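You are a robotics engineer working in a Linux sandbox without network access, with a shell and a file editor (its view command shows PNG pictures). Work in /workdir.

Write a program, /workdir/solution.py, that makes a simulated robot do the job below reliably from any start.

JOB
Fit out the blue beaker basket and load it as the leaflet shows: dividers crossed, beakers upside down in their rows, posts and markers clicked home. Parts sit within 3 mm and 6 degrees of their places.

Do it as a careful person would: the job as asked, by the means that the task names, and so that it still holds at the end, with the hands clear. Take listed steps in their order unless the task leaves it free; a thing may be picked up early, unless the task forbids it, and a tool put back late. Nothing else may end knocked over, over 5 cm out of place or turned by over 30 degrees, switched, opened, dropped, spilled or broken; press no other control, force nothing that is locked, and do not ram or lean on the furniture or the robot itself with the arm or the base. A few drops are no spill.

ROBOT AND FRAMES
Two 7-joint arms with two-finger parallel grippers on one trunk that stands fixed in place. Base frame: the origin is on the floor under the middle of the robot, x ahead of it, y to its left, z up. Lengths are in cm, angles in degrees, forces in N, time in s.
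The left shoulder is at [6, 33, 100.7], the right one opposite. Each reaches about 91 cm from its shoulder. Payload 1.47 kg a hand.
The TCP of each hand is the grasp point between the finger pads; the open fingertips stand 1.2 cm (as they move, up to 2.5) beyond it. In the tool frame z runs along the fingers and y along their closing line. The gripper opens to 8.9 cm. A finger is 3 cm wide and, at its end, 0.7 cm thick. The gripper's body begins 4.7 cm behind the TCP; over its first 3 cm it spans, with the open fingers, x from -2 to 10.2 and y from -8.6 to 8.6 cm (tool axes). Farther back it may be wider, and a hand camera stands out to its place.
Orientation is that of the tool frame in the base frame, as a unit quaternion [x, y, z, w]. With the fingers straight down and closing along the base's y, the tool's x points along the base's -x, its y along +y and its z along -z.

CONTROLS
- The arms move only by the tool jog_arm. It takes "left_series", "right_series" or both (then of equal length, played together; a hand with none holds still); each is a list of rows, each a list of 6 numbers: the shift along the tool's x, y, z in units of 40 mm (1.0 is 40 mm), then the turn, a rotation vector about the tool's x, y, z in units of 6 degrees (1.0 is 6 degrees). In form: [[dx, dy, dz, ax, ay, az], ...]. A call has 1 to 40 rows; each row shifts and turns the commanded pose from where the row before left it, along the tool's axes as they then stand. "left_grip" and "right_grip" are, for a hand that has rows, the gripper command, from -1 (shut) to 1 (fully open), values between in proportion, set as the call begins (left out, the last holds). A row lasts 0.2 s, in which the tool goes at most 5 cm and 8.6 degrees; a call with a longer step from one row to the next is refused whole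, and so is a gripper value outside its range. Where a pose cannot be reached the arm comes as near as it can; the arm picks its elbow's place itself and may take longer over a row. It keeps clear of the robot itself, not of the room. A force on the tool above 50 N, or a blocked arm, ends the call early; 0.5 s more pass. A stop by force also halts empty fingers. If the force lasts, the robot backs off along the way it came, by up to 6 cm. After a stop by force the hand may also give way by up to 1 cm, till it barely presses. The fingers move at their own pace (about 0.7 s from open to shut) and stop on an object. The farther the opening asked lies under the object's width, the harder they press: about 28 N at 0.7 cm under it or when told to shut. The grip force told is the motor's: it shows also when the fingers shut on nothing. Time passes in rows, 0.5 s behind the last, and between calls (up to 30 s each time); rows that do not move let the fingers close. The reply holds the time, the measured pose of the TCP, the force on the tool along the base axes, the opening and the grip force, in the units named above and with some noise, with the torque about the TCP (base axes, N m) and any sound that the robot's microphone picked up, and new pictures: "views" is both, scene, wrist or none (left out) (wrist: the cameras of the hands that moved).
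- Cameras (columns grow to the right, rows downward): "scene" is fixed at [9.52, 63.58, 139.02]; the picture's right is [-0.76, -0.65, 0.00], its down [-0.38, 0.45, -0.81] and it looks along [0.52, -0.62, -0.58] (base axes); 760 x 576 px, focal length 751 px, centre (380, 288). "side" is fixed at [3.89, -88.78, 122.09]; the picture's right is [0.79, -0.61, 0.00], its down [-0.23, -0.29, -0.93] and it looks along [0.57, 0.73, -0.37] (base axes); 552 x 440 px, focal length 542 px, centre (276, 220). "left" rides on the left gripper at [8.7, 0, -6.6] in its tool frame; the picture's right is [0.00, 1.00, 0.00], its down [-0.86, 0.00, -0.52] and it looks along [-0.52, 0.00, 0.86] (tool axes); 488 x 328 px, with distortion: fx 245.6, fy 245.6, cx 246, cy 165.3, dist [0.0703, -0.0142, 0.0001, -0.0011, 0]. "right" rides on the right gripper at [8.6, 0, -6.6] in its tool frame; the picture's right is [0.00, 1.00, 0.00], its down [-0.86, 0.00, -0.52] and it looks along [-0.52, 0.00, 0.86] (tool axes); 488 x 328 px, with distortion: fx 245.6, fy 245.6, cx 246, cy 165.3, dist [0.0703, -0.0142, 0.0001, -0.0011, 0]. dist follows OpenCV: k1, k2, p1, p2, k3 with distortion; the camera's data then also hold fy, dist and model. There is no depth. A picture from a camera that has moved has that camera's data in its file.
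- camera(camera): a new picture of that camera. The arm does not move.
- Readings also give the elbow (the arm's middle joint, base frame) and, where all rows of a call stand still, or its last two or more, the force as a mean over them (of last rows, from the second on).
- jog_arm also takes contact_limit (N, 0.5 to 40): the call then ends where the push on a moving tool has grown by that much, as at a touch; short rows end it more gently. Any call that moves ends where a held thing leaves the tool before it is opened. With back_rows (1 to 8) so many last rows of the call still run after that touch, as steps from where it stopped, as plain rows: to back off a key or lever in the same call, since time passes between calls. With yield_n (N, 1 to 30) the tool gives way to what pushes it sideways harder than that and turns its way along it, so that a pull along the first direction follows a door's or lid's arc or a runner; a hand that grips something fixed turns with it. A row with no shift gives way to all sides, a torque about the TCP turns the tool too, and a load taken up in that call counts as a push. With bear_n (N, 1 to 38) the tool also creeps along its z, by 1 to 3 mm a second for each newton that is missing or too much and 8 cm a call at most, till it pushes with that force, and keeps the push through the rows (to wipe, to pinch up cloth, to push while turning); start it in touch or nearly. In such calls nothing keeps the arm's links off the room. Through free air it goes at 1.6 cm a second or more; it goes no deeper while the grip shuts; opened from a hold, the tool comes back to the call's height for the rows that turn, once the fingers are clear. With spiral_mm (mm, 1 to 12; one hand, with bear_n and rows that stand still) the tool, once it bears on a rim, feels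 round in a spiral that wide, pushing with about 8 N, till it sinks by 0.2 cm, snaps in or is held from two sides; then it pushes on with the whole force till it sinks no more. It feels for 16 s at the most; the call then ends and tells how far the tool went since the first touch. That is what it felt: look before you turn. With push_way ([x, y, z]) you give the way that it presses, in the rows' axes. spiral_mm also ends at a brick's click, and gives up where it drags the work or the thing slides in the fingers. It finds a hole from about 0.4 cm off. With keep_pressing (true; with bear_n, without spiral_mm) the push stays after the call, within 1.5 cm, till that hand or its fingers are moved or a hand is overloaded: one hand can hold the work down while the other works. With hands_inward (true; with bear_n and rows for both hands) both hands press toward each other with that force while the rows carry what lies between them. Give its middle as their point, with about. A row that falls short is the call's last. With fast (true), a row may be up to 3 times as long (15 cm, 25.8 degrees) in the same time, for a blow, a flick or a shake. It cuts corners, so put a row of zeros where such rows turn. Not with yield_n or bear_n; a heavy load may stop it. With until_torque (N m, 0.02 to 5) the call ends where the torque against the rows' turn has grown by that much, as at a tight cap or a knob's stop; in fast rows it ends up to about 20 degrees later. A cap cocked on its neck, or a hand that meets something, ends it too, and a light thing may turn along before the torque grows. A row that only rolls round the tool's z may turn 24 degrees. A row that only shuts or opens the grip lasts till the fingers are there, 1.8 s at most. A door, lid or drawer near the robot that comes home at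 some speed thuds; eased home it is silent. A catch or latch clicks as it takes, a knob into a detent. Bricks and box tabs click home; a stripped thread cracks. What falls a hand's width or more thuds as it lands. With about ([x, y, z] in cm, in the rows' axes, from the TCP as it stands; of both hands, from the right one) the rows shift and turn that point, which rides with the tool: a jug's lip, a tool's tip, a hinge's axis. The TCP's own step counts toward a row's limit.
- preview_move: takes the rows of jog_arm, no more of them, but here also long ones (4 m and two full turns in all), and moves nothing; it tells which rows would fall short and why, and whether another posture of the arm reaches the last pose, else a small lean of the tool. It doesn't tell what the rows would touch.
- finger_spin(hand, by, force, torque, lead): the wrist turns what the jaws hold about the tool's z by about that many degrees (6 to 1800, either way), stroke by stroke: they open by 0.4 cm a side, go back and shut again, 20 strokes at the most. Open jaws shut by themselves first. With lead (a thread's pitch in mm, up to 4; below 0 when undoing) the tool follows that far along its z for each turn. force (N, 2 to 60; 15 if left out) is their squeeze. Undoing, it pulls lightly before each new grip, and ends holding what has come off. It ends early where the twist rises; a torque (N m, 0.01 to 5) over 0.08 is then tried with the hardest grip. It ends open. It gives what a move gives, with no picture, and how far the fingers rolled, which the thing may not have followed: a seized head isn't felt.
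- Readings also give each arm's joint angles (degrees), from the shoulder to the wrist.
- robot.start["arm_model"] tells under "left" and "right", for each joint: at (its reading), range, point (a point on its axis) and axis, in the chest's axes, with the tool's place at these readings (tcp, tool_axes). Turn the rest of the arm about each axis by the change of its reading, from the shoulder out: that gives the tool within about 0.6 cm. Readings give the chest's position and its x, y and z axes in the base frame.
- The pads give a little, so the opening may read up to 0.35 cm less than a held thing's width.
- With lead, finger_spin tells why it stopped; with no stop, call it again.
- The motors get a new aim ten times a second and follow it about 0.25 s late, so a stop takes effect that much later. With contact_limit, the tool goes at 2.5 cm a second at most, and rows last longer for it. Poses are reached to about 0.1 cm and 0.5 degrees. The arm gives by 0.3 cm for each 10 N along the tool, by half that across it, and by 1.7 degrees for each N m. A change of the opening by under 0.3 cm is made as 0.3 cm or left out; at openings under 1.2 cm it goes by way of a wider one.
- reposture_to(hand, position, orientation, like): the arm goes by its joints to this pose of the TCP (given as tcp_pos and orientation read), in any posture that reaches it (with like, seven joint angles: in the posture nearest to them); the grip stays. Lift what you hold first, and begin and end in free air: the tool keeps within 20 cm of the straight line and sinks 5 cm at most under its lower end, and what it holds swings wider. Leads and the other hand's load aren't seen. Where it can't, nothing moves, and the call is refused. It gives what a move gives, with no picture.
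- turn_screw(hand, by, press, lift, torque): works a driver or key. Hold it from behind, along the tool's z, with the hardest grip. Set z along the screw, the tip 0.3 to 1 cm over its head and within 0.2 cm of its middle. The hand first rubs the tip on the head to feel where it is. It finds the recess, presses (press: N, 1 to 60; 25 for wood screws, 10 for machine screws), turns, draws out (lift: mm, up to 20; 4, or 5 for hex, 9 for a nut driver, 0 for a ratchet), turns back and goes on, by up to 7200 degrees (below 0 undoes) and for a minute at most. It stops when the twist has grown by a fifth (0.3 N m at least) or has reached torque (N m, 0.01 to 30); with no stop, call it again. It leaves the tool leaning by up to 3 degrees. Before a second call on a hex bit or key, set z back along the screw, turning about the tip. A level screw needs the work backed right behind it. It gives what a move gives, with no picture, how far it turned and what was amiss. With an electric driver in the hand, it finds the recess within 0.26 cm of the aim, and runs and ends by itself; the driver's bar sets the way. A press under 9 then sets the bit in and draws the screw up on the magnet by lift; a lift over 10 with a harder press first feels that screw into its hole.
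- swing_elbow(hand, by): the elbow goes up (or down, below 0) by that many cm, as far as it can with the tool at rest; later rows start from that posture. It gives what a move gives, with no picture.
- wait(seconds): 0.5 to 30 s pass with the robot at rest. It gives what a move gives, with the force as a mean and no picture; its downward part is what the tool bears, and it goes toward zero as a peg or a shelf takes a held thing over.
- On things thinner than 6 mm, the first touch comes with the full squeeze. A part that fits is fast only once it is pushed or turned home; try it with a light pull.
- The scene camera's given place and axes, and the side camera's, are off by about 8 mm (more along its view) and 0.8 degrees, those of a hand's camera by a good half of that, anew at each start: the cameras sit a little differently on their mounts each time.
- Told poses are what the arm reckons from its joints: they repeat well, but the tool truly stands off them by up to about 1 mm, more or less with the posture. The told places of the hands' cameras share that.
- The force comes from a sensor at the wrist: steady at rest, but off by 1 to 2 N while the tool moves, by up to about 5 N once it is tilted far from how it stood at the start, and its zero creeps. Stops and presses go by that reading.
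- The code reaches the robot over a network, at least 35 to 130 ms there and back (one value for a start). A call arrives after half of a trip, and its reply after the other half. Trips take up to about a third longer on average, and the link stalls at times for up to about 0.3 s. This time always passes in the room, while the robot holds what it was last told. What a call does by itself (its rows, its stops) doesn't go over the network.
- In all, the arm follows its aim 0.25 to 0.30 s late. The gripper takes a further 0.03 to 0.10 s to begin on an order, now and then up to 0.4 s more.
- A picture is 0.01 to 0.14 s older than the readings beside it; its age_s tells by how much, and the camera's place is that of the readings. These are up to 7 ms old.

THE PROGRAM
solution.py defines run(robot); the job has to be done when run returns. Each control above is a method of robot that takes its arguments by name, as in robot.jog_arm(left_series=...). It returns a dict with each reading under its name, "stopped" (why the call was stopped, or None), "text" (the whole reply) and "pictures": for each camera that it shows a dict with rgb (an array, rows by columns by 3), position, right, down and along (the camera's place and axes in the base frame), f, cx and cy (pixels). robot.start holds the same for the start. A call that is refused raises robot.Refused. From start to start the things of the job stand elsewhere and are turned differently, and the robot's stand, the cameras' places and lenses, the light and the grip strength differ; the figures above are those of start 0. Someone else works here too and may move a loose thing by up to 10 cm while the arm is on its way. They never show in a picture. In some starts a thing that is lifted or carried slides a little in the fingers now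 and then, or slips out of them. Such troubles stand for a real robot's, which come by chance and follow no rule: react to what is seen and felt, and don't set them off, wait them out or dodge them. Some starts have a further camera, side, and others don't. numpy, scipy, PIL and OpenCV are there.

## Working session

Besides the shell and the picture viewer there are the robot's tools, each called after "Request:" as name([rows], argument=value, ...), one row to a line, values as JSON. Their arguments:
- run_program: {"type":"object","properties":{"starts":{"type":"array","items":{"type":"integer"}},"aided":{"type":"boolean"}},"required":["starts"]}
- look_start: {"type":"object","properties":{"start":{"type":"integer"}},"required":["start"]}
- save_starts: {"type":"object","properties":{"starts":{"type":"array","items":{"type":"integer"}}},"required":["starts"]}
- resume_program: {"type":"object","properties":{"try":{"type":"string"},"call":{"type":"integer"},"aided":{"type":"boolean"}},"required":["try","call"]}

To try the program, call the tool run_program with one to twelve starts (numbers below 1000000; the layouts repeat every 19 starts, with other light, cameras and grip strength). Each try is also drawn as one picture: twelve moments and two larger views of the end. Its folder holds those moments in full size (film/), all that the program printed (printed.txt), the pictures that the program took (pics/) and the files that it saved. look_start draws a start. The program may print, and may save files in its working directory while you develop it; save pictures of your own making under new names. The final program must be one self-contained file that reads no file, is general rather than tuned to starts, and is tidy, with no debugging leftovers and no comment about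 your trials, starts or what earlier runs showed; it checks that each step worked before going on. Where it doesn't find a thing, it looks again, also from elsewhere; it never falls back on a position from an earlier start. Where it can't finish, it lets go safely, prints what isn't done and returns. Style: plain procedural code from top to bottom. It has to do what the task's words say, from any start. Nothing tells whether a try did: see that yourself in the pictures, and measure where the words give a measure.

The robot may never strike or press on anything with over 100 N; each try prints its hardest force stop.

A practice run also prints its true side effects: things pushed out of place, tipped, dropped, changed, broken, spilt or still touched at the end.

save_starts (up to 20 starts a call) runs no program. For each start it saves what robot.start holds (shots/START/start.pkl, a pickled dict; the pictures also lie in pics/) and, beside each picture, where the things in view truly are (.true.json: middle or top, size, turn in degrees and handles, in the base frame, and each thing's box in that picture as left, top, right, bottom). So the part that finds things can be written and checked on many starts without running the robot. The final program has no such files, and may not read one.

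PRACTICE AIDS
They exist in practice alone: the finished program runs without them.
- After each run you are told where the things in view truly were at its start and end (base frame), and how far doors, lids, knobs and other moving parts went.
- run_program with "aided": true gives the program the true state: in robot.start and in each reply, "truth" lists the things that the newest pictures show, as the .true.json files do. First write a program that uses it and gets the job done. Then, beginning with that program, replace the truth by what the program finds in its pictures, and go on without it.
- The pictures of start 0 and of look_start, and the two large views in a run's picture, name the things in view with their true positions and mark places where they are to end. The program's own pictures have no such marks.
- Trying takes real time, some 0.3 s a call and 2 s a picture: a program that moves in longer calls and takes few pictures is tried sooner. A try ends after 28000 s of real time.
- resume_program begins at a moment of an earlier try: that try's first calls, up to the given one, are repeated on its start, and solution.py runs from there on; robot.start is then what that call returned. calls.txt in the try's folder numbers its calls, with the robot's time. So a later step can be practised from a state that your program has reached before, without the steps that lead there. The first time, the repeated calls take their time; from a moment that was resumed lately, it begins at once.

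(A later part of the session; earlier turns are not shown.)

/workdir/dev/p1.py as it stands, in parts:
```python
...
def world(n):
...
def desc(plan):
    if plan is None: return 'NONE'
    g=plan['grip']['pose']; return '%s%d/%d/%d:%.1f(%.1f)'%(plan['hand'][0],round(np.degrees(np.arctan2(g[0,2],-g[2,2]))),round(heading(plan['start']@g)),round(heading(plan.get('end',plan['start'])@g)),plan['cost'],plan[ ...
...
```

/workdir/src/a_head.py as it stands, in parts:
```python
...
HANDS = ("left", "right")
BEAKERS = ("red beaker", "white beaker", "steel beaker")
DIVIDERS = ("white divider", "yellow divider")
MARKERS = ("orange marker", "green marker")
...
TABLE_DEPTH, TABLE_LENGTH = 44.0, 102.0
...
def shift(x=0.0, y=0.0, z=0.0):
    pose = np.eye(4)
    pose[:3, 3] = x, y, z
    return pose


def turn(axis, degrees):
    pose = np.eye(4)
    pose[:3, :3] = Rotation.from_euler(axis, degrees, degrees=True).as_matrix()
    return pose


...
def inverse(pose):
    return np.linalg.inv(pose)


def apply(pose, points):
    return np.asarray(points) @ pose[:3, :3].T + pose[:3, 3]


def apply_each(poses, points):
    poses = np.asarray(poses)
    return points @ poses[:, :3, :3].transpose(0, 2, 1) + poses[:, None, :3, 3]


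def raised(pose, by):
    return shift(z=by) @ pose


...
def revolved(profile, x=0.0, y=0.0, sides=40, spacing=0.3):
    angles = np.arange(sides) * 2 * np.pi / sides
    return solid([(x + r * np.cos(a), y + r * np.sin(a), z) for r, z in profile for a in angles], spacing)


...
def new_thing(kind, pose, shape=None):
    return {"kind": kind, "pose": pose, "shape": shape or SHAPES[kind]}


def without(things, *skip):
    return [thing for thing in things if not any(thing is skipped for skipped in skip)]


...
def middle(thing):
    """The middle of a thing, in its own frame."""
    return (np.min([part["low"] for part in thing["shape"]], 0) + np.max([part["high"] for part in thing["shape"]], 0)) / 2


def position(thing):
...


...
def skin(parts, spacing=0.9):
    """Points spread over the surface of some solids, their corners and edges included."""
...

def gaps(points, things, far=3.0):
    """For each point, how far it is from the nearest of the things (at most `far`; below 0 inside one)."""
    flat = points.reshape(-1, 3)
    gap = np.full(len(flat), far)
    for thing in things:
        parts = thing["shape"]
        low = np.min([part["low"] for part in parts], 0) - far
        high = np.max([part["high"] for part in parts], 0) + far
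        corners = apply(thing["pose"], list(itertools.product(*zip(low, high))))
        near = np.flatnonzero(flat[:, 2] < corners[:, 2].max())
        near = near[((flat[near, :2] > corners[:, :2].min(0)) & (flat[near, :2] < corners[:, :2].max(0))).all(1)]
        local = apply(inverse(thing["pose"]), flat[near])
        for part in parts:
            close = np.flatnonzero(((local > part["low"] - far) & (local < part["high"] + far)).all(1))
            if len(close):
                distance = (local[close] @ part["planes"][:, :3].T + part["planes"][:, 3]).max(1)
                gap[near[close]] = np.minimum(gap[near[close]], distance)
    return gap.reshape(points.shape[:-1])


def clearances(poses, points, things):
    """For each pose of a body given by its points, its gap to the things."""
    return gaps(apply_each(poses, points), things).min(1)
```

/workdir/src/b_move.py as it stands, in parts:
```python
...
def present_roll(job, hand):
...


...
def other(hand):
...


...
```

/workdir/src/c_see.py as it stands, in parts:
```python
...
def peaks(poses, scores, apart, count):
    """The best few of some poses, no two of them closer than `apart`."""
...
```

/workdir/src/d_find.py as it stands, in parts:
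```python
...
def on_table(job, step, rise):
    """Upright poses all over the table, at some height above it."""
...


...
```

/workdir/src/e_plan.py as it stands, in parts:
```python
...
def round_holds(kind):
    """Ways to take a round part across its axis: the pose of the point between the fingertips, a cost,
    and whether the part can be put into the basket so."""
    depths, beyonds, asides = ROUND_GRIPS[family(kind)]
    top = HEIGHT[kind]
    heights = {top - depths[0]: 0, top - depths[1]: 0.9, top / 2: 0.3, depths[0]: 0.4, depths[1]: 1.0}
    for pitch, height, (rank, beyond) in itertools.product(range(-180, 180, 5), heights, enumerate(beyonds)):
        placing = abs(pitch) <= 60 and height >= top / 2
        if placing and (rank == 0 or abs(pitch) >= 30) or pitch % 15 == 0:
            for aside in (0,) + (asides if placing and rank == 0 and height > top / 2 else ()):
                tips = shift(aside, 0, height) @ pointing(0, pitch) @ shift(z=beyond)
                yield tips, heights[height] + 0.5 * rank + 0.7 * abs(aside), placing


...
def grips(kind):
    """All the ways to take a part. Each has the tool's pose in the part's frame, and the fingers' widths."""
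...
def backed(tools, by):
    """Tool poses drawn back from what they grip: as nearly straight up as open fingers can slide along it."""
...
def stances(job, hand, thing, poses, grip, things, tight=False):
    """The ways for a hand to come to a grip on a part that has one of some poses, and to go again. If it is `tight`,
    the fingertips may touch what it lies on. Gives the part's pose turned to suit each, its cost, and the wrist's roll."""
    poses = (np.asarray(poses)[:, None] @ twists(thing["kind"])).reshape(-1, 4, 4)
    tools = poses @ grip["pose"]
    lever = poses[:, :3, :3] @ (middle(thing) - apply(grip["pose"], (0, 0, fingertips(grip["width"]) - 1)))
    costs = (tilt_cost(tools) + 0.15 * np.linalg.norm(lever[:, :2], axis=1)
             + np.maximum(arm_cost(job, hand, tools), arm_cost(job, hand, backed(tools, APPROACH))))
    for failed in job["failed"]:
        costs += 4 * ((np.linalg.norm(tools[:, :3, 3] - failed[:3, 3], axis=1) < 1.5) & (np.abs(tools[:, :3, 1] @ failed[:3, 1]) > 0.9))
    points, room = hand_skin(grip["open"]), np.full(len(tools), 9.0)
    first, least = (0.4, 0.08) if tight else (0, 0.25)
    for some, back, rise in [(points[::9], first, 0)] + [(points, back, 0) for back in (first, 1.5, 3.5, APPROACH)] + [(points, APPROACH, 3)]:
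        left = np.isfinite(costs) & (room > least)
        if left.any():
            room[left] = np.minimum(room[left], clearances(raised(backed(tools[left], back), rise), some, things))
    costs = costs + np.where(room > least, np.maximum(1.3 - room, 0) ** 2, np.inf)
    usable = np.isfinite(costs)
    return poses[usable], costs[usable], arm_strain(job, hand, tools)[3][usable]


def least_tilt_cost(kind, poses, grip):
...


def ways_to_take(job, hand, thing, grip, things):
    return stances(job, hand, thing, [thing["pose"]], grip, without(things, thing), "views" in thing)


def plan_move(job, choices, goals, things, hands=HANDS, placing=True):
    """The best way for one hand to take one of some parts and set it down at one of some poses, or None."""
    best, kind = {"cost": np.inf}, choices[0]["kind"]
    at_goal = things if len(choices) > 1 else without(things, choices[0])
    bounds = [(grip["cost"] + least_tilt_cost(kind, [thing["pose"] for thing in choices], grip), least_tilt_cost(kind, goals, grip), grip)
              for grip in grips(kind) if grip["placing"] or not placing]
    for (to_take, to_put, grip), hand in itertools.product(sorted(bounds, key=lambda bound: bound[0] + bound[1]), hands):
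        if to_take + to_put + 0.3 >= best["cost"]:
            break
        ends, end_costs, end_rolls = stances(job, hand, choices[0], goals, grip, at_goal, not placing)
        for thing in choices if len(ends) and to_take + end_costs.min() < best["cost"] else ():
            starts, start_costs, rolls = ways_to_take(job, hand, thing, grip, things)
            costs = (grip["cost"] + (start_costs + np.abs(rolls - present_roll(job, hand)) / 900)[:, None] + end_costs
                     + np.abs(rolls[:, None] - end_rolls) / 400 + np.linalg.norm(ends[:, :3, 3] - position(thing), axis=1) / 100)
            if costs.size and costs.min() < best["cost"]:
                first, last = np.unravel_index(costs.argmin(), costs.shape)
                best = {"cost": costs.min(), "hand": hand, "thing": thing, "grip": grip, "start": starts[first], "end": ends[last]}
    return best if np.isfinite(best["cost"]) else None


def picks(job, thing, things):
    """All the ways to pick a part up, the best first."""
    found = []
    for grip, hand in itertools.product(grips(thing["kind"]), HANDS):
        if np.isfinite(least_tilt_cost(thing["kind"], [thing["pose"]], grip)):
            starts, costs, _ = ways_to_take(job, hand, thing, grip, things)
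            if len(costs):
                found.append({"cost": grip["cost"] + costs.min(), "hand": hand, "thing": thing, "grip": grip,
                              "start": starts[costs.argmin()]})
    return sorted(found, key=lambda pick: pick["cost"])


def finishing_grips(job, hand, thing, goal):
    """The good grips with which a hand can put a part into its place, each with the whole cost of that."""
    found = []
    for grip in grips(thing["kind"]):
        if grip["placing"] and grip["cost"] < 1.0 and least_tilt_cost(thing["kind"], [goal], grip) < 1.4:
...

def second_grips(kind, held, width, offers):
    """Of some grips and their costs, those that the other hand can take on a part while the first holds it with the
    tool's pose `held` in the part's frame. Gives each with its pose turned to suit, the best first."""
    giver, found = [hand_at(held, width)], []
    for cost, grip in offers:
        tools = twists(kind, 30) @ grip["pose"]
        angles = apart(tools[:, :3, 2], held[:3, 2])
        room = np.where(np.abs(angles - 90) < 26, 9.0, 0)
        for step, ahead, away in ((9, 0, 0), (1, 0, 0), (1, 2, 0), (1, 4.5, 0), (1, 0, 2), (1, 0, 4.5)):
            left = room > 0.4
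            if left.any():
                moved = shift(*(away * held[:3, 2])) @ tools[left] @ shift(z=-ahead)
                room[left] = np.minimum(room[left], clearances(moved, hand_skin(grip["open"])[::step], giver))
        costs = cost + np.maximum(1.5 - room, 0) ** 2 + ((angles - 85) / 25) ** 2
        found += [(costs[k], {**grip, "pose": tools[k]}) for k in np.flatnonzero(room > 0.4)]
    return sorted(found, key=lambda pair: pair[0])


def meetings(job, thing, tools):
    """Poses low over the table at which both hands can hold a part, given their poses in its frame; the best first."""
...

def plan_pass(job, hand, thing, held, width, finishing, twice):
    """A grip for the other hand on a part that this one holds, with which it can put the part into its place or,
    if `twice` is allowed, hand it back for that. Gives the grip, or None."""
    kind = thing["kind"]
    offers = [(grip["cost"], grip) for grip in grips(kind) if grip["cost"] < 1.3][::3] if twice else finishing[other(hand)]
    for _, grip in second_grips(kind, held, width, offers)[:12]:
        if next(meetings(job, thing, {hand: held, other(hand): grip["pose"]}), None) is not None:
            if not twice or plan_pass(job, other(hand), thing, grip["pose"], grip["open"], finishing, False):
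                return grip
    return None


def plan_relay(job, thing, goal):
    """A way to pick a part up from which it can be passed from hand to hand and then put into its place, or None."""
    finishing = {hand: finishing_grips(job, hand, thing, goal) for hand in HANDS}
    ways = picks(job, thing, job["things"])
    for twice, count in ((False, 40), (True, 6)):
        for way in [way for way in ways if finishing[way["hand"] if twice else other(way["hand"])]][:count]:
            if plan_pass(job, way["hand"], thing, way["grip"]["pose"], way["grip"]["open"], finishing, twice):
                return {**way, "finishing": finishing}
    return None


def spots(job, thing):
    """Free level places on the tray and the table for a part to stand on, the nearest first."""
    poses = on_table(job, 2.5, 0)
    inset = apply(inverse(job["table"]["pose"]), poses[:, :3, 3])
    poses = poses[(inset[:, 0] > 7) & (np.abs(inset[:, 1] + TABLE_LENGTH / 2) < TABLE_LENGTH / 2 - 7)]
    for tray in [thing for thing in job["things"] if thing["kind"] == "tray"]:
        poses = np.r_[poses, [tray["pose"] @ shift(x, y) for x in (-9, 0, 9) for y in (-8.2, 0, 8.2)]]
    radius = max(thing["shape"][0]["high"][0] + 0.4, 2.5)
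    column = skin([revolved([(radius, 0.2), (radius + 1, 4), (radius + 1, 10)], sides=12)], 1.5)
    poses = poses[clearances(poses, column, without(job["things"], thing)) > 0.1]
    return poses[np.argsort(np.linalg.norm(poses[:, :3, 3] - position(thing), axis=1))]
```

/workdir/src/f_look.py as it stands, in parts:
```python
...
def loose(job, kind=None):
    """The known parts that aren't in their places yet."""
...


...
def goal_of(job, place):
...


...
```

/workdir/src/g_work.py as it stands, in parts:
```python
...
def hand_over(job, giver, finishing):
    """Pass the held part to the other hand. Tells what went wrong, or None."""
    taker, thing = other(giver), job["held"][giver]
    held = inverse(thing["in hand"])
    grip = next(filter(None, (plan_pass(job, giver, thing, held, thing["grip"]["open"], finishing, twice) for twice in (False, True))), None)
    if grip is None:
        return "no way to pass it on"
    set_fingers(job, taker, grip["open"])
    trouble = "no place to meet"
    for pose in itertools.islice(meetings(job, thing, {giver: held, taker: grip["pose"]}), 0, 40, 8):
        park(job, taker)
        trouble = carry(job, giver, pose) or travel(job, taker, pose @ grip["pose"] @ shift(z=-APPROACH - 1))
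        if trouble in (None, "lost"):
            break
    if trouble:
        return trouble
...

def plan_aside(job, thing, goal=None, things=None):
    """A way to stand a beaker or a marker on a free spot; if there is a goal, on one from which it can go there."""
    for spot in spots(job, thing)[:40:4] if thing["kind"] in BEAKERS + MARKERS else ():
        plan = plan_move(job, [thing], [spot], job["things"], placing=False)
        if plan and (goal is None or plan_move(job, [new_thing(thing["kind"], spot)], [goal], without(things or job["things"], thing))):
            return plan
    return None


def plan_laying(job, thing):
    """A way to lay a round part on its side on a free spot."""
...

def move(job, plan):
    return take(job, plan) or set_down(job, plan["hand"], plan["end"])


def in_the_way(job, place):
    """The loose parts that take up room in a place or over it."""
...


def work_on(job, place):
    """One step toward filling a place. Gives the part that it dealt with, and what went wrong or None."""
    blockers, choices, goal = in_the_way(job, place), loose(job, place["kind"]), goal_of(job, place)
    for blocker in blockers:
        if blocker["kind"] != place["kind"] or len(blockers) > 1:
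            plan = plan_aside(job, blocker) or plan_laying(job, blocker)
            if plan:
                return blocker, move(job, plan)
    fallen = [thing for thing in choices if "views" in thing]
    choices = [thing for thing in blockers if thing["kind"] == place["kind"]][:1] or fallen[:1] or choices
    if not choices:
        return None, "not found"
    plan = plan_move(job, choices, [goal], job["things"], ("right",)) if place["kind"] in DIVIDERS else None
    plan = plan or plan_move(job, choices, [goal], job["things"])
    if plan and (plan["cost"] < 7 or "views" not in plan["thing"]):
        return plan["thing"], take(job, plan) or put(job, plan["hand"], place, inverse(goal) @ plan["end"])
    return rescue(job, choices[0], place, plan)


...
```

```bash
            pictures = look_about(job, OVERVIEWS)
            follow_basket(job, pictures)
            check_known(job, pictures)
            check_beakers(job)
            if all(place["thing"] is not None or place["tries"] >= MOST_TRIES for place in job["places"]):
                break
    for hand in HANDS:
        park(job, hand)
    undone = [place["kind"] for place in job["places"] if place["thing"] is None]
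    print("Not done: " + ", ".join(undone) if undone else "The basket is fitted out and loaded.")
E
sed -i 's/^FULL_OPEN = 8.9/FULL_OPEN = 8.9\nMOST_TRIES = 8/' src/a_head.py
cat > dev/p1.py <<'E'
exec(open('dev/off.py').read())
import json
def world(n):
    s=pickle.load(open(f'shots/{n}/start.pkl','rb')); truth=[]
    for f in glob.glob(f'shots/{n}/pics/*.true.json'):
        j=json.load(open(f)); j=j if isinstance(j,list) else j.get('things',j.get('truth'))
        for t in j:
            if 'centre' in t and not any(t['name']==u['name'] and t['centre']==u['centre'] for u in truth): truth.append(t)
    T=[t for t in true_things([t for t in truth if t['name'] in ('beaker basket','stacking post')+BEAKERS+DIVIDERS])]
    B=[t for t in T if t['kind']=='basket'][0]
    nom=np.round((B['pose'][:2,3]-(2.15,0))/5)*5+(2.15,0)
    tb=shift(nom[0]-21.85,nom[1]+44,74)
    P=sorted([t for t in T if t['kind']=='post'],key=lambda t:-t['pose'][1,3])
    d=P[0]['pose'][:3,0]*-4.2
    T=[t for t in T if t['kind']!='post']+[new_thing('post',shift(*(P[0]['pose'][:3,3]+k*d))) for k in range(4)]
    table=new_thing('table',tb)
    T+=[table,new_thing('wall',tb),new_thing('leaflet',tb@shift(24.9,-59.7,0))]
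    T+=[stand_under([t for t in T if family(t['kind'])==f]) for f in STANDS]
    f=f'dev/things_start{n}.pkl'
    if os.path.exists(f): T+=[new_thing(k,p) for k,p,_ in pickle.load(open(f,'rb')) if k in MARKERS]
    job={'readings':dict(s),'things':T,'held':{h:None for h in HANDS},'failed':[],'table':table,'basket':B,'level':74,'centre':B['pose'][:3,3],'places':places()}
    job['shoulder']={h:np.array(s["chest position"]) + s["arm_model"][h]["point"][1] for h in HANDS}
    job['aim']={h:park_pose(job,h,r) for h,r in zip(HANDS,(50,300))}
    job['readings']['left_joint angles']=[0]*6+[-130]; job['readings']['right_joint angles']=[0]*6+[-120]
    return job,B
def desc(plan):
    if plan is None: return 'NONE'
    g=plan['grip']['pose']; return '%s%d/%d/%d:%.1f(%.1f)'%(plan['hand'][0],round(np.degrees(np.arctan2(g[0,2],-g[2,2]))),round(heading(plan['start']@g)),round(heading(plan.get('end',plan['start'])@g)),plan['cost'],plan['grip']['cost'])
if __name__=='__main__':
  t=time.time(); print([len(grips(k)) for k in PARTS],time.time()-t)
  for n in map(int,sys.argv[1:]):
    job,B=world(n); out=[]; t=time.time()
    for pl in job['places']:
        ch=loose(job,pl['kind'])
        if not ch: out.append('-'); continue
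        goal=B['pose']@pl['pose']; plan=plan_move(job,ch,[goal],job['things']); out.append(desc(plan))
        th=plan['thing'] if plan else ch[0]
        th['pose']=goal; pl['thing']=th
    print(n,B['pose'][:2,3],'%.0fs'%(time.time()-t),' '.join(out[:4]),'|',' '.join(out[4:13]),'|',' '.join(out[13:]),flush=True)
E
(python dev/p1.py 0 11 17 > /tmp/a.txt 2>&1 &  python dev/p1.py 18 10 16 > /tmp/b.txt 2>&1; wait; cat /tmp/a.txt /tmp/b.txt)
```

```text
[124, 136, 140, 516, 464, 468, 656, 656] 0.7961094379425049
0 [62.15 -5.  ] 34s r0/-85/-90:1.1(0.0) r0/-85/-90:1.2(0.0) r0/-85/0:0.5(0.0) r0/-85/0:0.5(0.0) | l-25/150/130:1.2(0.0) l15/20/-10:0.7(0.0) l10/40/20:0.5(0.0) r-5/-120/-140:0.9(0.0) l0/50/20:0.8(0.0) l5/40/10:1.0(0.0) l0/30/0:1.7(0.9) l0/40/10:1.6(0.9) l-10/120/130:1.8(0.9) | r20/-10/-60:3.7(1.2) l15/60/20:0.8(0.0) l0/60/10:0.5(0.0) l0/50/20:0.3(0.0) - -
11 [67.15  0.  ] 76s r-15/-98/-90:1.9(0.0) r0/-98/-90:1.0(0.0) r0/-98/0:0.6(0.0) r5/-98/0:0.8(0.0) | l30/20/-10:1.5(0.0) l20/20/0:0.9(0.0) l15/40/10:0.6(0.0) l-10/160/140:1.3(0.0) l5/50/20:1.0(0.0) l20/-20/-40:1.7(0.0) l5/60/40:1.7(0.9) l0/50/20:1.6(0.9) l20/20/50:2.2(0.9) | r35/10/-40:4.8(1.3) l-20/90/150:1.1(0.0) l0/60/10:0.5(0.0) l0/60/30:0.3(0.0) l-5/-170/180:2.7(0.5) l5/30/0:2.3(0.5)
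17 [62.15 -5.  ] 83s r0/-90/-90:1.0(0.0) r0/-90/-90:1.1(0.0) r0/-90/0:0.5(0.0) r0/-90/0:0.6(0.0) | l-25/152/130:1.2(0.0) l15/12/-10:0.7(0.0) l10/42/20:0.5(0.0) r-5/-118/-140:0.8(0.0) l0/52/20:0.8(0.0) l-5/122/140:0.9(0.0) l0/32/0:1.7(0.9) l0/42/10:1.6(0.9) l-10/122/130:1.8(0.9) | r20/0/-60:3.6(1.2) l15/70/10:0.8(0.0) l0/60/10:0.5(0.0) l0/50/20:0.3(0.0) r10/0/0:1.9(0.5) NONE
[124, 136, 140, 516, 464, 468, 656, 656] 0.7811250686645508
18 [41.15 -4.2 ] 82s r0/-84/-90:1.1(0.0) r-10/-84/-90:1.7(0.0) r0/-84/0:0.4(0.0) r-5/-84/0:0.6(0.0) | l0/40/0:0.4(0.0) l0/50/10:0.4(0.0) r10/0/0:0.6(0.0) r-5/-10/-40:0.7(0.0) l0/50/0:0.8(0.0) l15/20/-20:1.3(0.0) r-5/-30/-40:1.7(0.9) l0/40/0:1.6(0.9) l15/20/-30:2.0(0.9) | r-15/100/70:1.5(0.0) r0/-60/-90:0.4(0.0) r0/-60/-100:0.7(0.0) r5/40/30:0.4(0.0) r5/0/0:2.4(0.5) l5/-10/0:1.7(0.5)
10 [62.15 10.  ] 64s l-5/98/90:1.1(0.0) r0/-82/-90:1.1(0.0) r0/-82/0:0.5(0.0) l0/98/180:0.6(0.0) | l10/40/10:0.5(0.0) l0/60/30:0.3(0.0) l0/70/40:0.3(0.0) l0/50/20:0.7(0.0) l0/60/20:0.8(0.0) l10/40/10:1.2(0.0) l5/70/40:1.7(0.9) l0/60/30:1.7(0.9) l10/60/60:1.8(0.9) | l30/-60/-70:4.0(1.2) l5/60/30:0.4(0.0) l0/60/10:0.5(0.0) l0/70/40:0.2(0.0) l5/30/0:1.8(0.5) r5/0/0:1.9(0.5)
16 [ 52.15 -10.  ] 57s r0/-107/-90:1.1(0.0) r0/-107/-90:1.1(0.0) r0/-107/0:0.6(0.0) r0/-107/0:0.6(0.0) | l15/10/-20:0.6(0.0) l5/30/10:0.3(0.0) l0/40/10:0.3(0.0) r-5/-10/-40:0.7(0.0) l0/40/0:0.8(0.0) l0/50/20:0.9(0.0) r0/-20/-40:1.7(0.9) r0/-10/-30:1.6(0.9) l0/40/10:1.8(0.9) | r25/20/-80:2.6(0.0) l0/60/50:0.4(0.0) l0/60/10:0.5(0.0) l0/40/0:0.3(0.0) l5/0/0:1.9(0.5) l10/0/0:1.9(0.5)
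```

```bash
cd /workdir && cat > dev/p3.py <<'E'
exec(open('dev/p1.py').read().split("if __name__")[0])
def fill_to(job,k):
    for pl in job['places'][:k]:
        if pl['thing'] is None and loose(job,pl['kind']):
            th=loose(job,pl['kind'])[0]; th['pose']=goal_of(job,pl); pl['thing']=th
def lying(kind,at,yaw,z):
    m=middle(new_thing(kind,None))
    R=turn('x',90) if kind in DIVIDERS else turn('y',90+(4.9 if kind in BEAKERS else 0))
    return shift(at[0],at[1],74+z)@turn('z',yaw)@R@shift(*-m)
def explain(job,th,pl):
    goal=goal_of(job,pl); out=[]
    t=time.time(); p=plan_move(job,[th],[goal],job['things']); out.append('direct %s %.0fs'%(desc(p),time.time()-t))
    t=time.time(); p=plan_aside(job,th,goal); out.append('aside %s %.0fs'%(desc(p),time.time()-t))
    if th['kind'] not in MARKERS:
        t=time.time(); p=plan_relay(job,th,goal); out.append('relay %s %.0fs'%(desc(p),time.time()-t))
        if p:
            for tw in (False,True):
                g=plan_pass(job,p['hand'],th,p['grip']['pose'],p['grip']['open'],p['finishing'],tw)
                if g:
                    m=next(meetings(job,th,{p['hand']:p['grip']['pose'],other(p['hand']):g['pose']}))
                    out.append('w%.1f at %s twice=%s second %s meet %s'%(p['grip']['width'],p['grip']['pose'][:3,3].round(1),tw,g['pose'][:3,3].round(1),m[:3,3].round())); break
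    else:
        t=time.time(); p=plan_laying(job,th); out.append('lay %s %.0fs'%(desc(p),time.time()-t))
    print(th['kind'],position(th).round(1),' | '.join(out),flush=True)
if __name__=='__main__':
  if sys.argv[1]=='m':
    job,B=world(17); g=loose(job,'green marker')[0]; print(g['pose'][:3,3]-B['pose'][:3,3])
    for k in (13,16,18):
        fill_to(job,k); explain(job,g,job['places'][18])
  n=int(sys.argv[2])
  for k,at,yaw,z in ((0,(-5,-19),20,.15),(1,(0,0),85,.65+4.0),(5,(0,20),40,2.7),(8,(6,19),100,3.1),(13,(-18,0),90,.93),(13,(5,28),30,1.33),(17,(-18,0),20,.98)):
    job,B=world(n); fill_to(job,k); pl=job['places'][k]; th=loose(job,pl['kind'])[0]
    if k in (5,8): job['things']=[t for t in job['things'] if t is th or t['kind'] not in BEAKERS or np.linalg.norm(position(t)[:2]-B['pose'][:2,3]-at)>10]
    th['pose']=lying(th['kind'],B['pose'][:2,3]+at,yaw,z); th['views']=[]
    explain(job,th,pl)
E
(timeout 560 python dev/p3.py m 1 > /tmp/a.txt 2>&1 & timeout 560 python dev/p3.py x 11 > /tmp/b.txt 2>&1; wait; cat /tmp/a.txt /tmp/b.txt)
```

```text
[19.08  8.12  0.05]
green marker [81.2  3.1 75.2] direct l30/-50/0:4.6(0.5) 28s | aside l30/-50/-60:4.3(0.0) 33s | lay l35/-50/-88:5.4(0.5) 35s
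green marker [81.2  3.1 75.2] direct NONE 37s | aside NONE 193s | lay NONE 45s
white divider [ 62.1 -19.   74.2] direct NONE 0s | aside NONE 0s | relay r29/-160/-160:2.1(1.3) 2s | w5.4 at [-0.  -1.7  2.7] twice=False second [-2.7  0.   3.6] meet [60. -2. 81.]
white divider [67.1  0.  78.6] direct NONE 0s | aside NONE 0s | relay r29/-95/-95:3.2(0.8) 3s | w5.4 at [ 7.  -0.9  2.7] twice=False second [-0.   0.   3.7] meet [56. 12. 84.]
red beaker [67.1 20.  76.7] direct NONE 2s | aside l-60/-139/-170:4.3(0.3) 4s | relay l90/40/40:0.3(0.3) 4s | w5.6 at [-1.3  0.   4.7] twice=False second [-0.  -0.5  9. ] meet [ 58. -20.  82.]
white beaker [73.1 19.  77.1] direct l60/100/-50:6.0(0.9) 2s | aside l60/100/20:3.7(0.0) 4s | relay l-90/-80/-80:0.3(0.3) 6s | w5.6 at [1.3 0.  4.3] twice=False second [0.1 0.  9. ] meet [ 60. -20.  79.]
post [49.1  0.  74.9] direct r-50/-90/140:6.5(1.0) 3s | aside NONE 0s | relay NONE 15s
post [72.1 28.  75.3] direct NONE 3s | aside NONE 0s | relay NONE 5s
orange marker [49.1  0.  75. ] direct NONE 19s | aside NONE 193s | lay r90/20/-45:1.4(0.0) 5s
```

```bash
cd /workdir && python - <<'E'
p='src/a_head.py'; s=open(p).read()
a=s.index('def gaps('); b=s.index('def clearances(')
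s=s[:a]+'''def gaps(points, things, far=2.5):
    """For each point, how far it is from the nearest of the things (at most `far`; below 0 inside one)."""
    flat = points.reshape(-1, 3)
    gap = np.full(len(flat), far)
    bounds = flat.min(0, initial=np.inf) - far, flat.max(0, initial=-np.inf) + far
    for thing in things:
        lows, highs = (np.array([part[end] for part in thing["shape"]]) for end in ("low", "high"))
        centre = apply(thing["pose"], (lows.min(0) + highs.max(0)) / 2)
        half = np.abs(thing["pose"][:3, :3]) @ (highs.max(0) - lows.min(0)) / 2
        if (centre + half < bounds[0]).any() or (centre - half > bounds[1]).any():
            continue
        near = np.flatnonzero(flat[:, 2] < centre[2] + half[2] + far)
        for axis in (0, 1):
            near = near[np.abs(flat[near, axis] - centre[axis]) < half[axis] + far]
        local = (flat[near] - thing["pose"][:3, 3]) @ thing["pose"][:3, :3]
        reached = (lows - far < local.max(0, initial=-np.inf)).all(1) & (highs + far > local.min(0, initial=np.inf)).all(1)
        for part in itertools.compress(thing["shape"], reached):
            close = np.flatnonzero(local[:, 2] < part["high"][2] + far)
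            close = close[((local[close] > part["low"] - far) & (local[close] < part["high"] + far)).all(1)]
            if len(close):
                distance = (local[close] @ part["planes"][:, :3].T + part["planes"][:, 3]).max(1)
                gap[near[close]] = np.minimum(gap[near[close]], distance)
    return gap.reshape(points.shape[:-1])


'''+s[b:]
s=s.replace('''def clearances(poses, points, things):
    """For each pose of a body given by its points, its gap to the things."""
    return gaps(apply_each(poses, points), things).min(1)''','''def clearances(poses, points, things, far=2.5):
    """For each pose of a body given by its points, its gap to the things."""
    return gaps(apply_each(poses, points), things, far).min(1)''')
open(p,'w').write(s)

p='src/e_plan.py'; s=open(p).read()
s=s.replace('''        if placing and (rank == 0 or abs(pitch) >= 30) or pitch % 15 == 0:
            for aside in (0,) + (asides if placing and rank == 0 and height > top / 2 else ()):''','''        if placing and (rank == 0 or abs(pitch) >= 30) or pitch % 15 == 0:
            for aside in (0,) + (asides if abs(pitch) <= 45 and rank == 0 and height > top / 2 else ()):''')
s=s.replace('''            room[left] = np.minimum(room[left], clearances(raised(backed(tools[left], back), rise), some, things))''','''            room[left] = np.minimum(room[left], clearances(raised(backed(tools[left], back), rise), some, things, 1.3))''')
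a=s.index('def ways_to_take('); b=s.index('def second_grips(')
s=s[:a]+'''def ways_to_take(job, hand, thing, grip, things):
    """The stances for taking a part as it lies; they are kept until the next step of the work."""
    key = hand, id(grip), thing["pose"].tobytes(), len(things)
    if key not in job["stances"]:
        job["stances"][key] = stances(job, hand, thing, [thing["pose"]], grip, without(things, thing), "views" in thing)
    return job["stances"][key]


def plan_move(job, choices, goals, things, hands=HANDS, placing=True):
    """The best way for one hand to take one of some parts and set it down at one of some poses, or None."""
    best, kind = {"cost": np.inf}, choices[0]["kind"]
    at_goal = things if len(choices) > 1 else without(things, choices[0])
    bounds = [(grip["cost"] + least_tilt_cost(kind, [thing["pose"] for thing in choices], grip), least_tilt_cost(kind, goals, grip), grip)
              for grip in grips(kind) if grip["placing"] or not placing]
    for (to_take, to_put, grip), hand in itertools.product(sorted(bounds, key=lambda bound: bound[0] + bound[1]), hands):
        if to_take + to_put + 0.5 >= best["cost"]:
            break
        if len(choices) == 1 and not len(ways_to_take(job, hand, choices[0], grip, things)[0]):
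            continue
        ends, end_costs, end_rolls = stances(job, hand, choices[0], goals, grip, at_goal, not placing)
        for thing in choices if len(ends) and to_take + end_costs.min() < best["cost"] else ():
            starts, start_costs, rolls = ways_to_take(job, hand, thing, grip, things)
            costs = (grip["cost"] + (start_costs + np.abs(rolls - present_roll(job, hand)) / 900)[:, None] + end_costs
                     + np.abs(rolls[:, None] - end_rolls) / 400 + np.linalg.norm(ends[:, :3, 3] - position(thing), axis=1) / 100)
            if costs.size and costs.min() < best["cost"]:
                first, last = np.unravel_index(costs.argmin(), costs.shape)
                best = {"cost": costs.min(), "hand": hand, "thing": thing, "grip": grip, "start": starts[first], "end": ends[last]}
    return best if np.isfinite(best["cost"]) else None


def picks(job, thing, things):
    """All the ways to pick a part up, the best first."""
    found = []
    for grip, hand in itertools.product(grips(thing["kind"]), HANDS):
        if np.isfinite(least_tilt_cost(thing["kind"], [thing["pose"]], grip)):
            starts, costs, _ = ways_to_take(job, hand, thing, grip, things)
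            if len(costs):
                found.append({"cost": grip["cost"] + costs.min(), "hand": hand, "thing": thing, "grip": grip,
                              "start": starts[costs.argmin()]})
    return sorted(found, key=lambda pick: pick["cost"])


def finishing_grips(job, hand, thing, goal):
    """The best grips with which a hand can put a part into its place, each with the whole cost of that."""
    found = []
    for grip in grips(thing["kind"]):
        if grip["placing"] and least_tilt_cost(thing["kind"], [goal], grip) < 1.4:
            costs = stances(job, hand, thing, [goal], grip, without(job["things"], thing))[1]
            if len(costs):
                found.append((grip["cost"] + costs.min(), grip))
    return sorted(found, key=lambda pair: pair[0])[:40]


'''+s[b:]
a=s.index('def plan_pass(')
s=s[:a]+'''def plan_pass(job, hand, thing, held, width, finishing, twice):
    """A grip for the other hand on a part that this one holds, with which it can put the part into its place or,
    with `twice`, hand it back for that. Gives the cost and the grip, or None."""
    kind = thing["kind"]
    offers = [(grip["cost"], grip) for grip in grips(kind) if grip["cost"] < 1.3][::3] if twice else finishing[other(hand)]
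    for cost, grip in second_grips(kind, held, width, offers)[:12]:
        if next(meetings(job, thing, {hand: held, other(hand): grip["pose"]}), None) is not None:
            if not twice or plan_pass(job, other(hand), thing, grip["pose"], grip["open"], finishing, False):
                return cost, grip
    return None


def plan_relay(job, thing, goal):
    """A way to pick a part up from which it can be passed from hand to hand and then put into its place, or None."""
    ways, best = picks(job, thing, job["things"]), {"cost": np.inf}
    finishing = {hand: finishing_grips(job, hand, thing, goal) for hand in HANDS if ways}
    for twice, count in ((False, 30), (True, 5)):
        for way in [way for way in ways if finishing[way["hand"] if twice else other(way["hand"])]][:count]:
            if way["cost"] + 5 * twice < best["cost"]:
                passed = plan_pass(job, way["hand"], thing, way["grip"]["pose"], way["grip"]["open"], finishing, twice)
                if passed and way["cost"] + passed[0] + 5 * twice < best["cost"]:
                    best = {**way, "cost": way["cost"] + passed[0] + 5 * twice, "finishing": finishing}
    return best if np.isfinite(best["cost"]) else None


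def spots(job, thing):
    """Some free level places on the tray and the table for a part to stand on, the most open ones first."""
    poses = on_table(job, 2.5, 0)
    inset = apply(inverse(job["table"]["pose"]), poses[:, :3, 3])
    poses = poses[(inset[:, 0] > 4) & (np.abs(inset[:, 1] + TABLE_LENGTH / 2) < TABLE_LENGTH / 2 - 7)]
    for tray in [thing for thing in job["things"] if thing["kind"] == "tray"]:
        poses = np.r_[poses, [tray["pose"] @ shift(x, y) for x in (-9, 0, 9) for y in (-8.2, 0, 8.2)]]
    others, radius = without(job["things"], thing), max(thing["shape"][0]["high"][0] + 0.4, 2.5)
    column = skin([revolved([(radius, 0.2), (radius + 1, 4), (radius + 1, 10)], sides=12)], 1.5)
    poses = poses[clearances(poses, column, others) > 0.1]
    openness = np.minimum(gaps(poses[:, :3, 3] + (0, 0, 5), without(others, job["table"]), 12), 12)
    to_edge = np.minimum(apply(inverse(job["table"]["pose"]), poses[:, :3, 3])[:, 0], 10)
    return peaks(poses, 20 + openness + to_edge - np.linalg.norm(poses[:, :3, 3] - position(thing), axis=1) / 8, 7, 10)


def plan_aside(job, thing, goal=None, later=None):
    """A way to stand a beaker or a marker on a free spot. If there is a goal, it has to be able to go there from that
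    spot, among the things as they are or as they will be `later`."""
    free = spots(job, thing) if thing["kind"] in BEAKERS + MARKERS else []
    for _ in range(3):
        plan = plan_move(job, [thing], free, job["things"], placing=False) if free else None
        if not plan or goal is None:
            return plan
        if plan_move(job, [new_thing(thing["kind"], plan["end"])], [goal], without(later or job["things"], thing)):
            return plan
        free = [spot for spot in free if np.linalg.norm(spot[:3, 3] - plan["end"][:3, 3]) > 9]
    return None


def plan_laying(job, thing):
    """A way to lay a round part on its side on an open spot, with its top toward the robot."""
    radius = thing["shape"][0]["high"][0]
    goals = [shift(*spot[:3, 3]) @ shift(z=radius) @ turn("z", yaw) @ turn("y", 90) @ shift(*-middle(thing))
             for spot in spots(job, thing)[:3] for yaw in (150, 180, 210)]
    return plan_move(job, [thing], goals, job["things"], placing=False) if goals and thing["kind"] not in DIVIDERS else None
'''
open(p,'w').write(s)

p='src/g_work.py'; s=open(p).read()
a=s.index('def plan_aside('); b=s.index('def move(')
s=s[:a]+s[b:]
s=s.replace('''    grip = next(filter(None, (plan_pass(job, giver, thing, held, thing["grip"]["open"], finishing, twice) for twice in (False, True))), None)
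    if grip is None:
        return "no way to pass it on"
''','''    passed = next(filter(None, (plan_pass(job, giver, thing, held, thing["grip"]["open"], finishing, twice) for twice in (False, True))), None)
    if passed is None:
        return "no way to pass it on"
    grip = passed[1]
''')
s=s.replace('''def work_on(job, place):
    """One step toward filling a place. Gives the part that it dealt with, and what went wrong or None."""
    blockers, choices, goal = in_the_way(job, place), loose(job, place["kind"]), goal_of(job, place)
''','''def hemmed_in(job):
    """A way to move a marker aside that the hands could no longer get at once the posts are in, or None."""
    later = without(job["things"], *loose(job, "post"))
    later += [new_thing("post", goal_of(job, place)) for place in job["places"] if place["kind"] == "post"]
    for place in job["places"]:
        for marker in loose(job, place["kind"]) if place["kind"] in MARKERS else ():
            if "views" not in marker and not plan_move(job, [marker], [goal_of(job, place)], later):
                plan = plan_aside(job, marker, goal_of(job, place), later)
                if plan:
                    return plan
    return None


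def work_on(job, place):
    """One step toward filling a place. Gives the part that it dealt with, and what went wrong or None."""
    job["stances"] = {}
    blockers, choices, goal = in_the_way(job, place), loose(job, place["kind"]), goal_of(job, place)
    plan = hemmed_in(job) if place["kind"] == "post" and len(choices) == 4 and place["tries"] < 3 else None
    if plan:
        return plan["thing"], move(job, plan)
''')
open(p,'w').write(s)
E
sed -i "s/'failed':\[\],/'failed':[],'stances':{},/" dev/p1.py
sed -i "s/                if g:/                if g:\n                    g=g[1]/; s/goal=goal_of(job,pl); out=\[\]/goal=goal_of(job,pl); out=[]; job['stances']={}/; s/fill_to(job,k); explain(job,g,job\['places'\]\[18\])/fill_to(job,k); t=time.time(); p=hemmed_in(job); print(desc(p),p and p['end'][:3,3],time.time()-t)/; s/for k in (13,16,18):/for k in (13,):/" dev/p3.py
sed -i "s/plan=plan_move(job,ch/job['stances']={}; plan=plan_move(job,ch/" dev/p1.py
(timeout 560 python dev/p3.py m 1 > /tmp/a.txt 2>&1 & timeout 560 python dev/p3.py x 11 > /tmp/b.txt 2>&1; wait; cat /tmp/a.txt /tmp/b.txt)
```

```text
[19.08  8.12  0.05]
l30/-50/-38:4.7(1.4) [75.88 15.97 74.4 ] 9.651528120040894
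white divider [ 52.2 -19.   74.2] direct NONE 0s | aside NONE 0s | relay l29/20/20:4.2(1.3) 1s | w5.4 at [3.5 1.7 2.7] twice=False second [-0.2  0.   3.7] meet [48.  1. 81.]
white divider [57.2  0.  78.6] direct NONE 0s | aside NONE 0s | relay l29/-95/-95:3.2(0.8) 1s | w5.4 at [ 7.  -0.9  2.7] twice=False second [-0.   0.   3.7] meet [54.  2. 84.]
red beaker [57.2 20.  76.7] direct NONE 0s | aside l55/40/78:4.1(0.3) 0s | relay l90/40/40:0.4(0.3) 3s | w5.6 at [-1.3  0.   4.7] twice=False second [-0.  -0.   9.1] meet [50. 16. 85.]
white beaker [63.1 19.  77.1] direct l60/101/-50:6.2(0.9) 0s | aside l-55/-80/-92:3.7(0.3) 1s | relay l90/100/100:1.1(0.0) 6s | w5.2 at [-1.3  0.   6.7] twice=False second [-0.  -0.   8.1] meet [50. 17. 84.]
post [39.2  0.  74.9] direct NONE 1s | aside NONE 0s | relay l90/90/90:3.5(0.9) 11s | w1.9 at [-2.   0.   2.8] twice=False second [-0.3 -0.5  7.5] meet [55. 27. 77.]
post [62.2 28.  75.3] direct NONE 0s | aside NONE 0s | relay l90/30/30:3.4(0.9) 6s | w1.9 at [-2.   0.   2.8] twice=False second [-0.3 -0.5  7.5] meet [55. 27. 77.]
orange marker [39.2  0.  75. ] direct NONE 1s | aside NONE 0s | lay l90/20/150:1.2(0.0) 1s
white divider [ 62.1 -19.   74.2] direct NONE 0s | aside NONE 0s | relay r29/-160/-160:3.2(1.3) 1s | w5.4 at [ 3.5 -1.7  2.7] twice=False second [-0.5  0.   3.7] meet [58. 11. 85.]
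white divider [67.1  0.  78.6] direct NONE 0s | aside NONE 0s | relay r29/-95/-95:3.2(0.8) 1s | w5.4 at [ 7.  -0.9  2.7] twice=False second [-0.   0.   3.7] meet [56. 12. 84.]
red beaker [67.1 20.  76.7] direct NONE 0s | aside l60/41/-10:4.2(0.3) 2s | relay l90/40/40:0.6(0.3) 3s | w5.6 at [-1.3  0.   4.7] twice=False second [-0.  -0.5  9. ] meet [ 58. -20.  82.]
white beaker [73.1 19.  77.1] direct l60/100/-50:6.0(0.9) 0s | aside l60/100/80:3.7(0.0) 1s | relay l90/100/100:1.2(0.0) 6s | w5.2 at [-1.3  0.   6.7] twice=False second [0.  0.1 8.1] meet [61. 17. 84.]
post [49.1  0.  74.9] direct r-50/-90/140:6.5(1.0) 1s | aside NONE 0s | relay l-90/-90/-90:5.3(0.9) 4s | w1.9 at [2.  0.  2.8] twice=False second [0.  1.8 8. ] meet [ 57. -22.  80.]
post [72.1 28.  75.3] direct NONE 0s | aside NONE 0s | relay l-90/-150/-150:5.2(0.9) 3s | w1.9 at [2.  0.  2.8] twice=False second [0.  1.8 8. ] meet [ 57. -22.  80.]
orange marker [49.1  0.  75. ] direct NONE 1s | aside NONE 0s | lay l90/20/150:1.2(0.0) 1s
```

```bash
cd /workdir && ls runs/008_start20 runs/008_start20/film | head -40; python - <<'E'
import json,glob
for f in glob.glob('/workdir/runs/008_start20/*.json')+glob.glob('/workdir/runs/008_start20/film/*.json')[-2:]:
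    print(f,open(f).read()[:500])
E
```

```text
runs/008_start20:
calls.txt
film
film.png
log.pkl
pics
printed.txt
solution.py
trace.txt

runs/008_start20/film:
00_0s.png
01_22s.png
02_60s.png
03_97s.png
04_123s.png
05_153s.png
06_221s.png
07_281s.png
08_349s.png
09_434s.png
10_605s.png
11_716s.png
```

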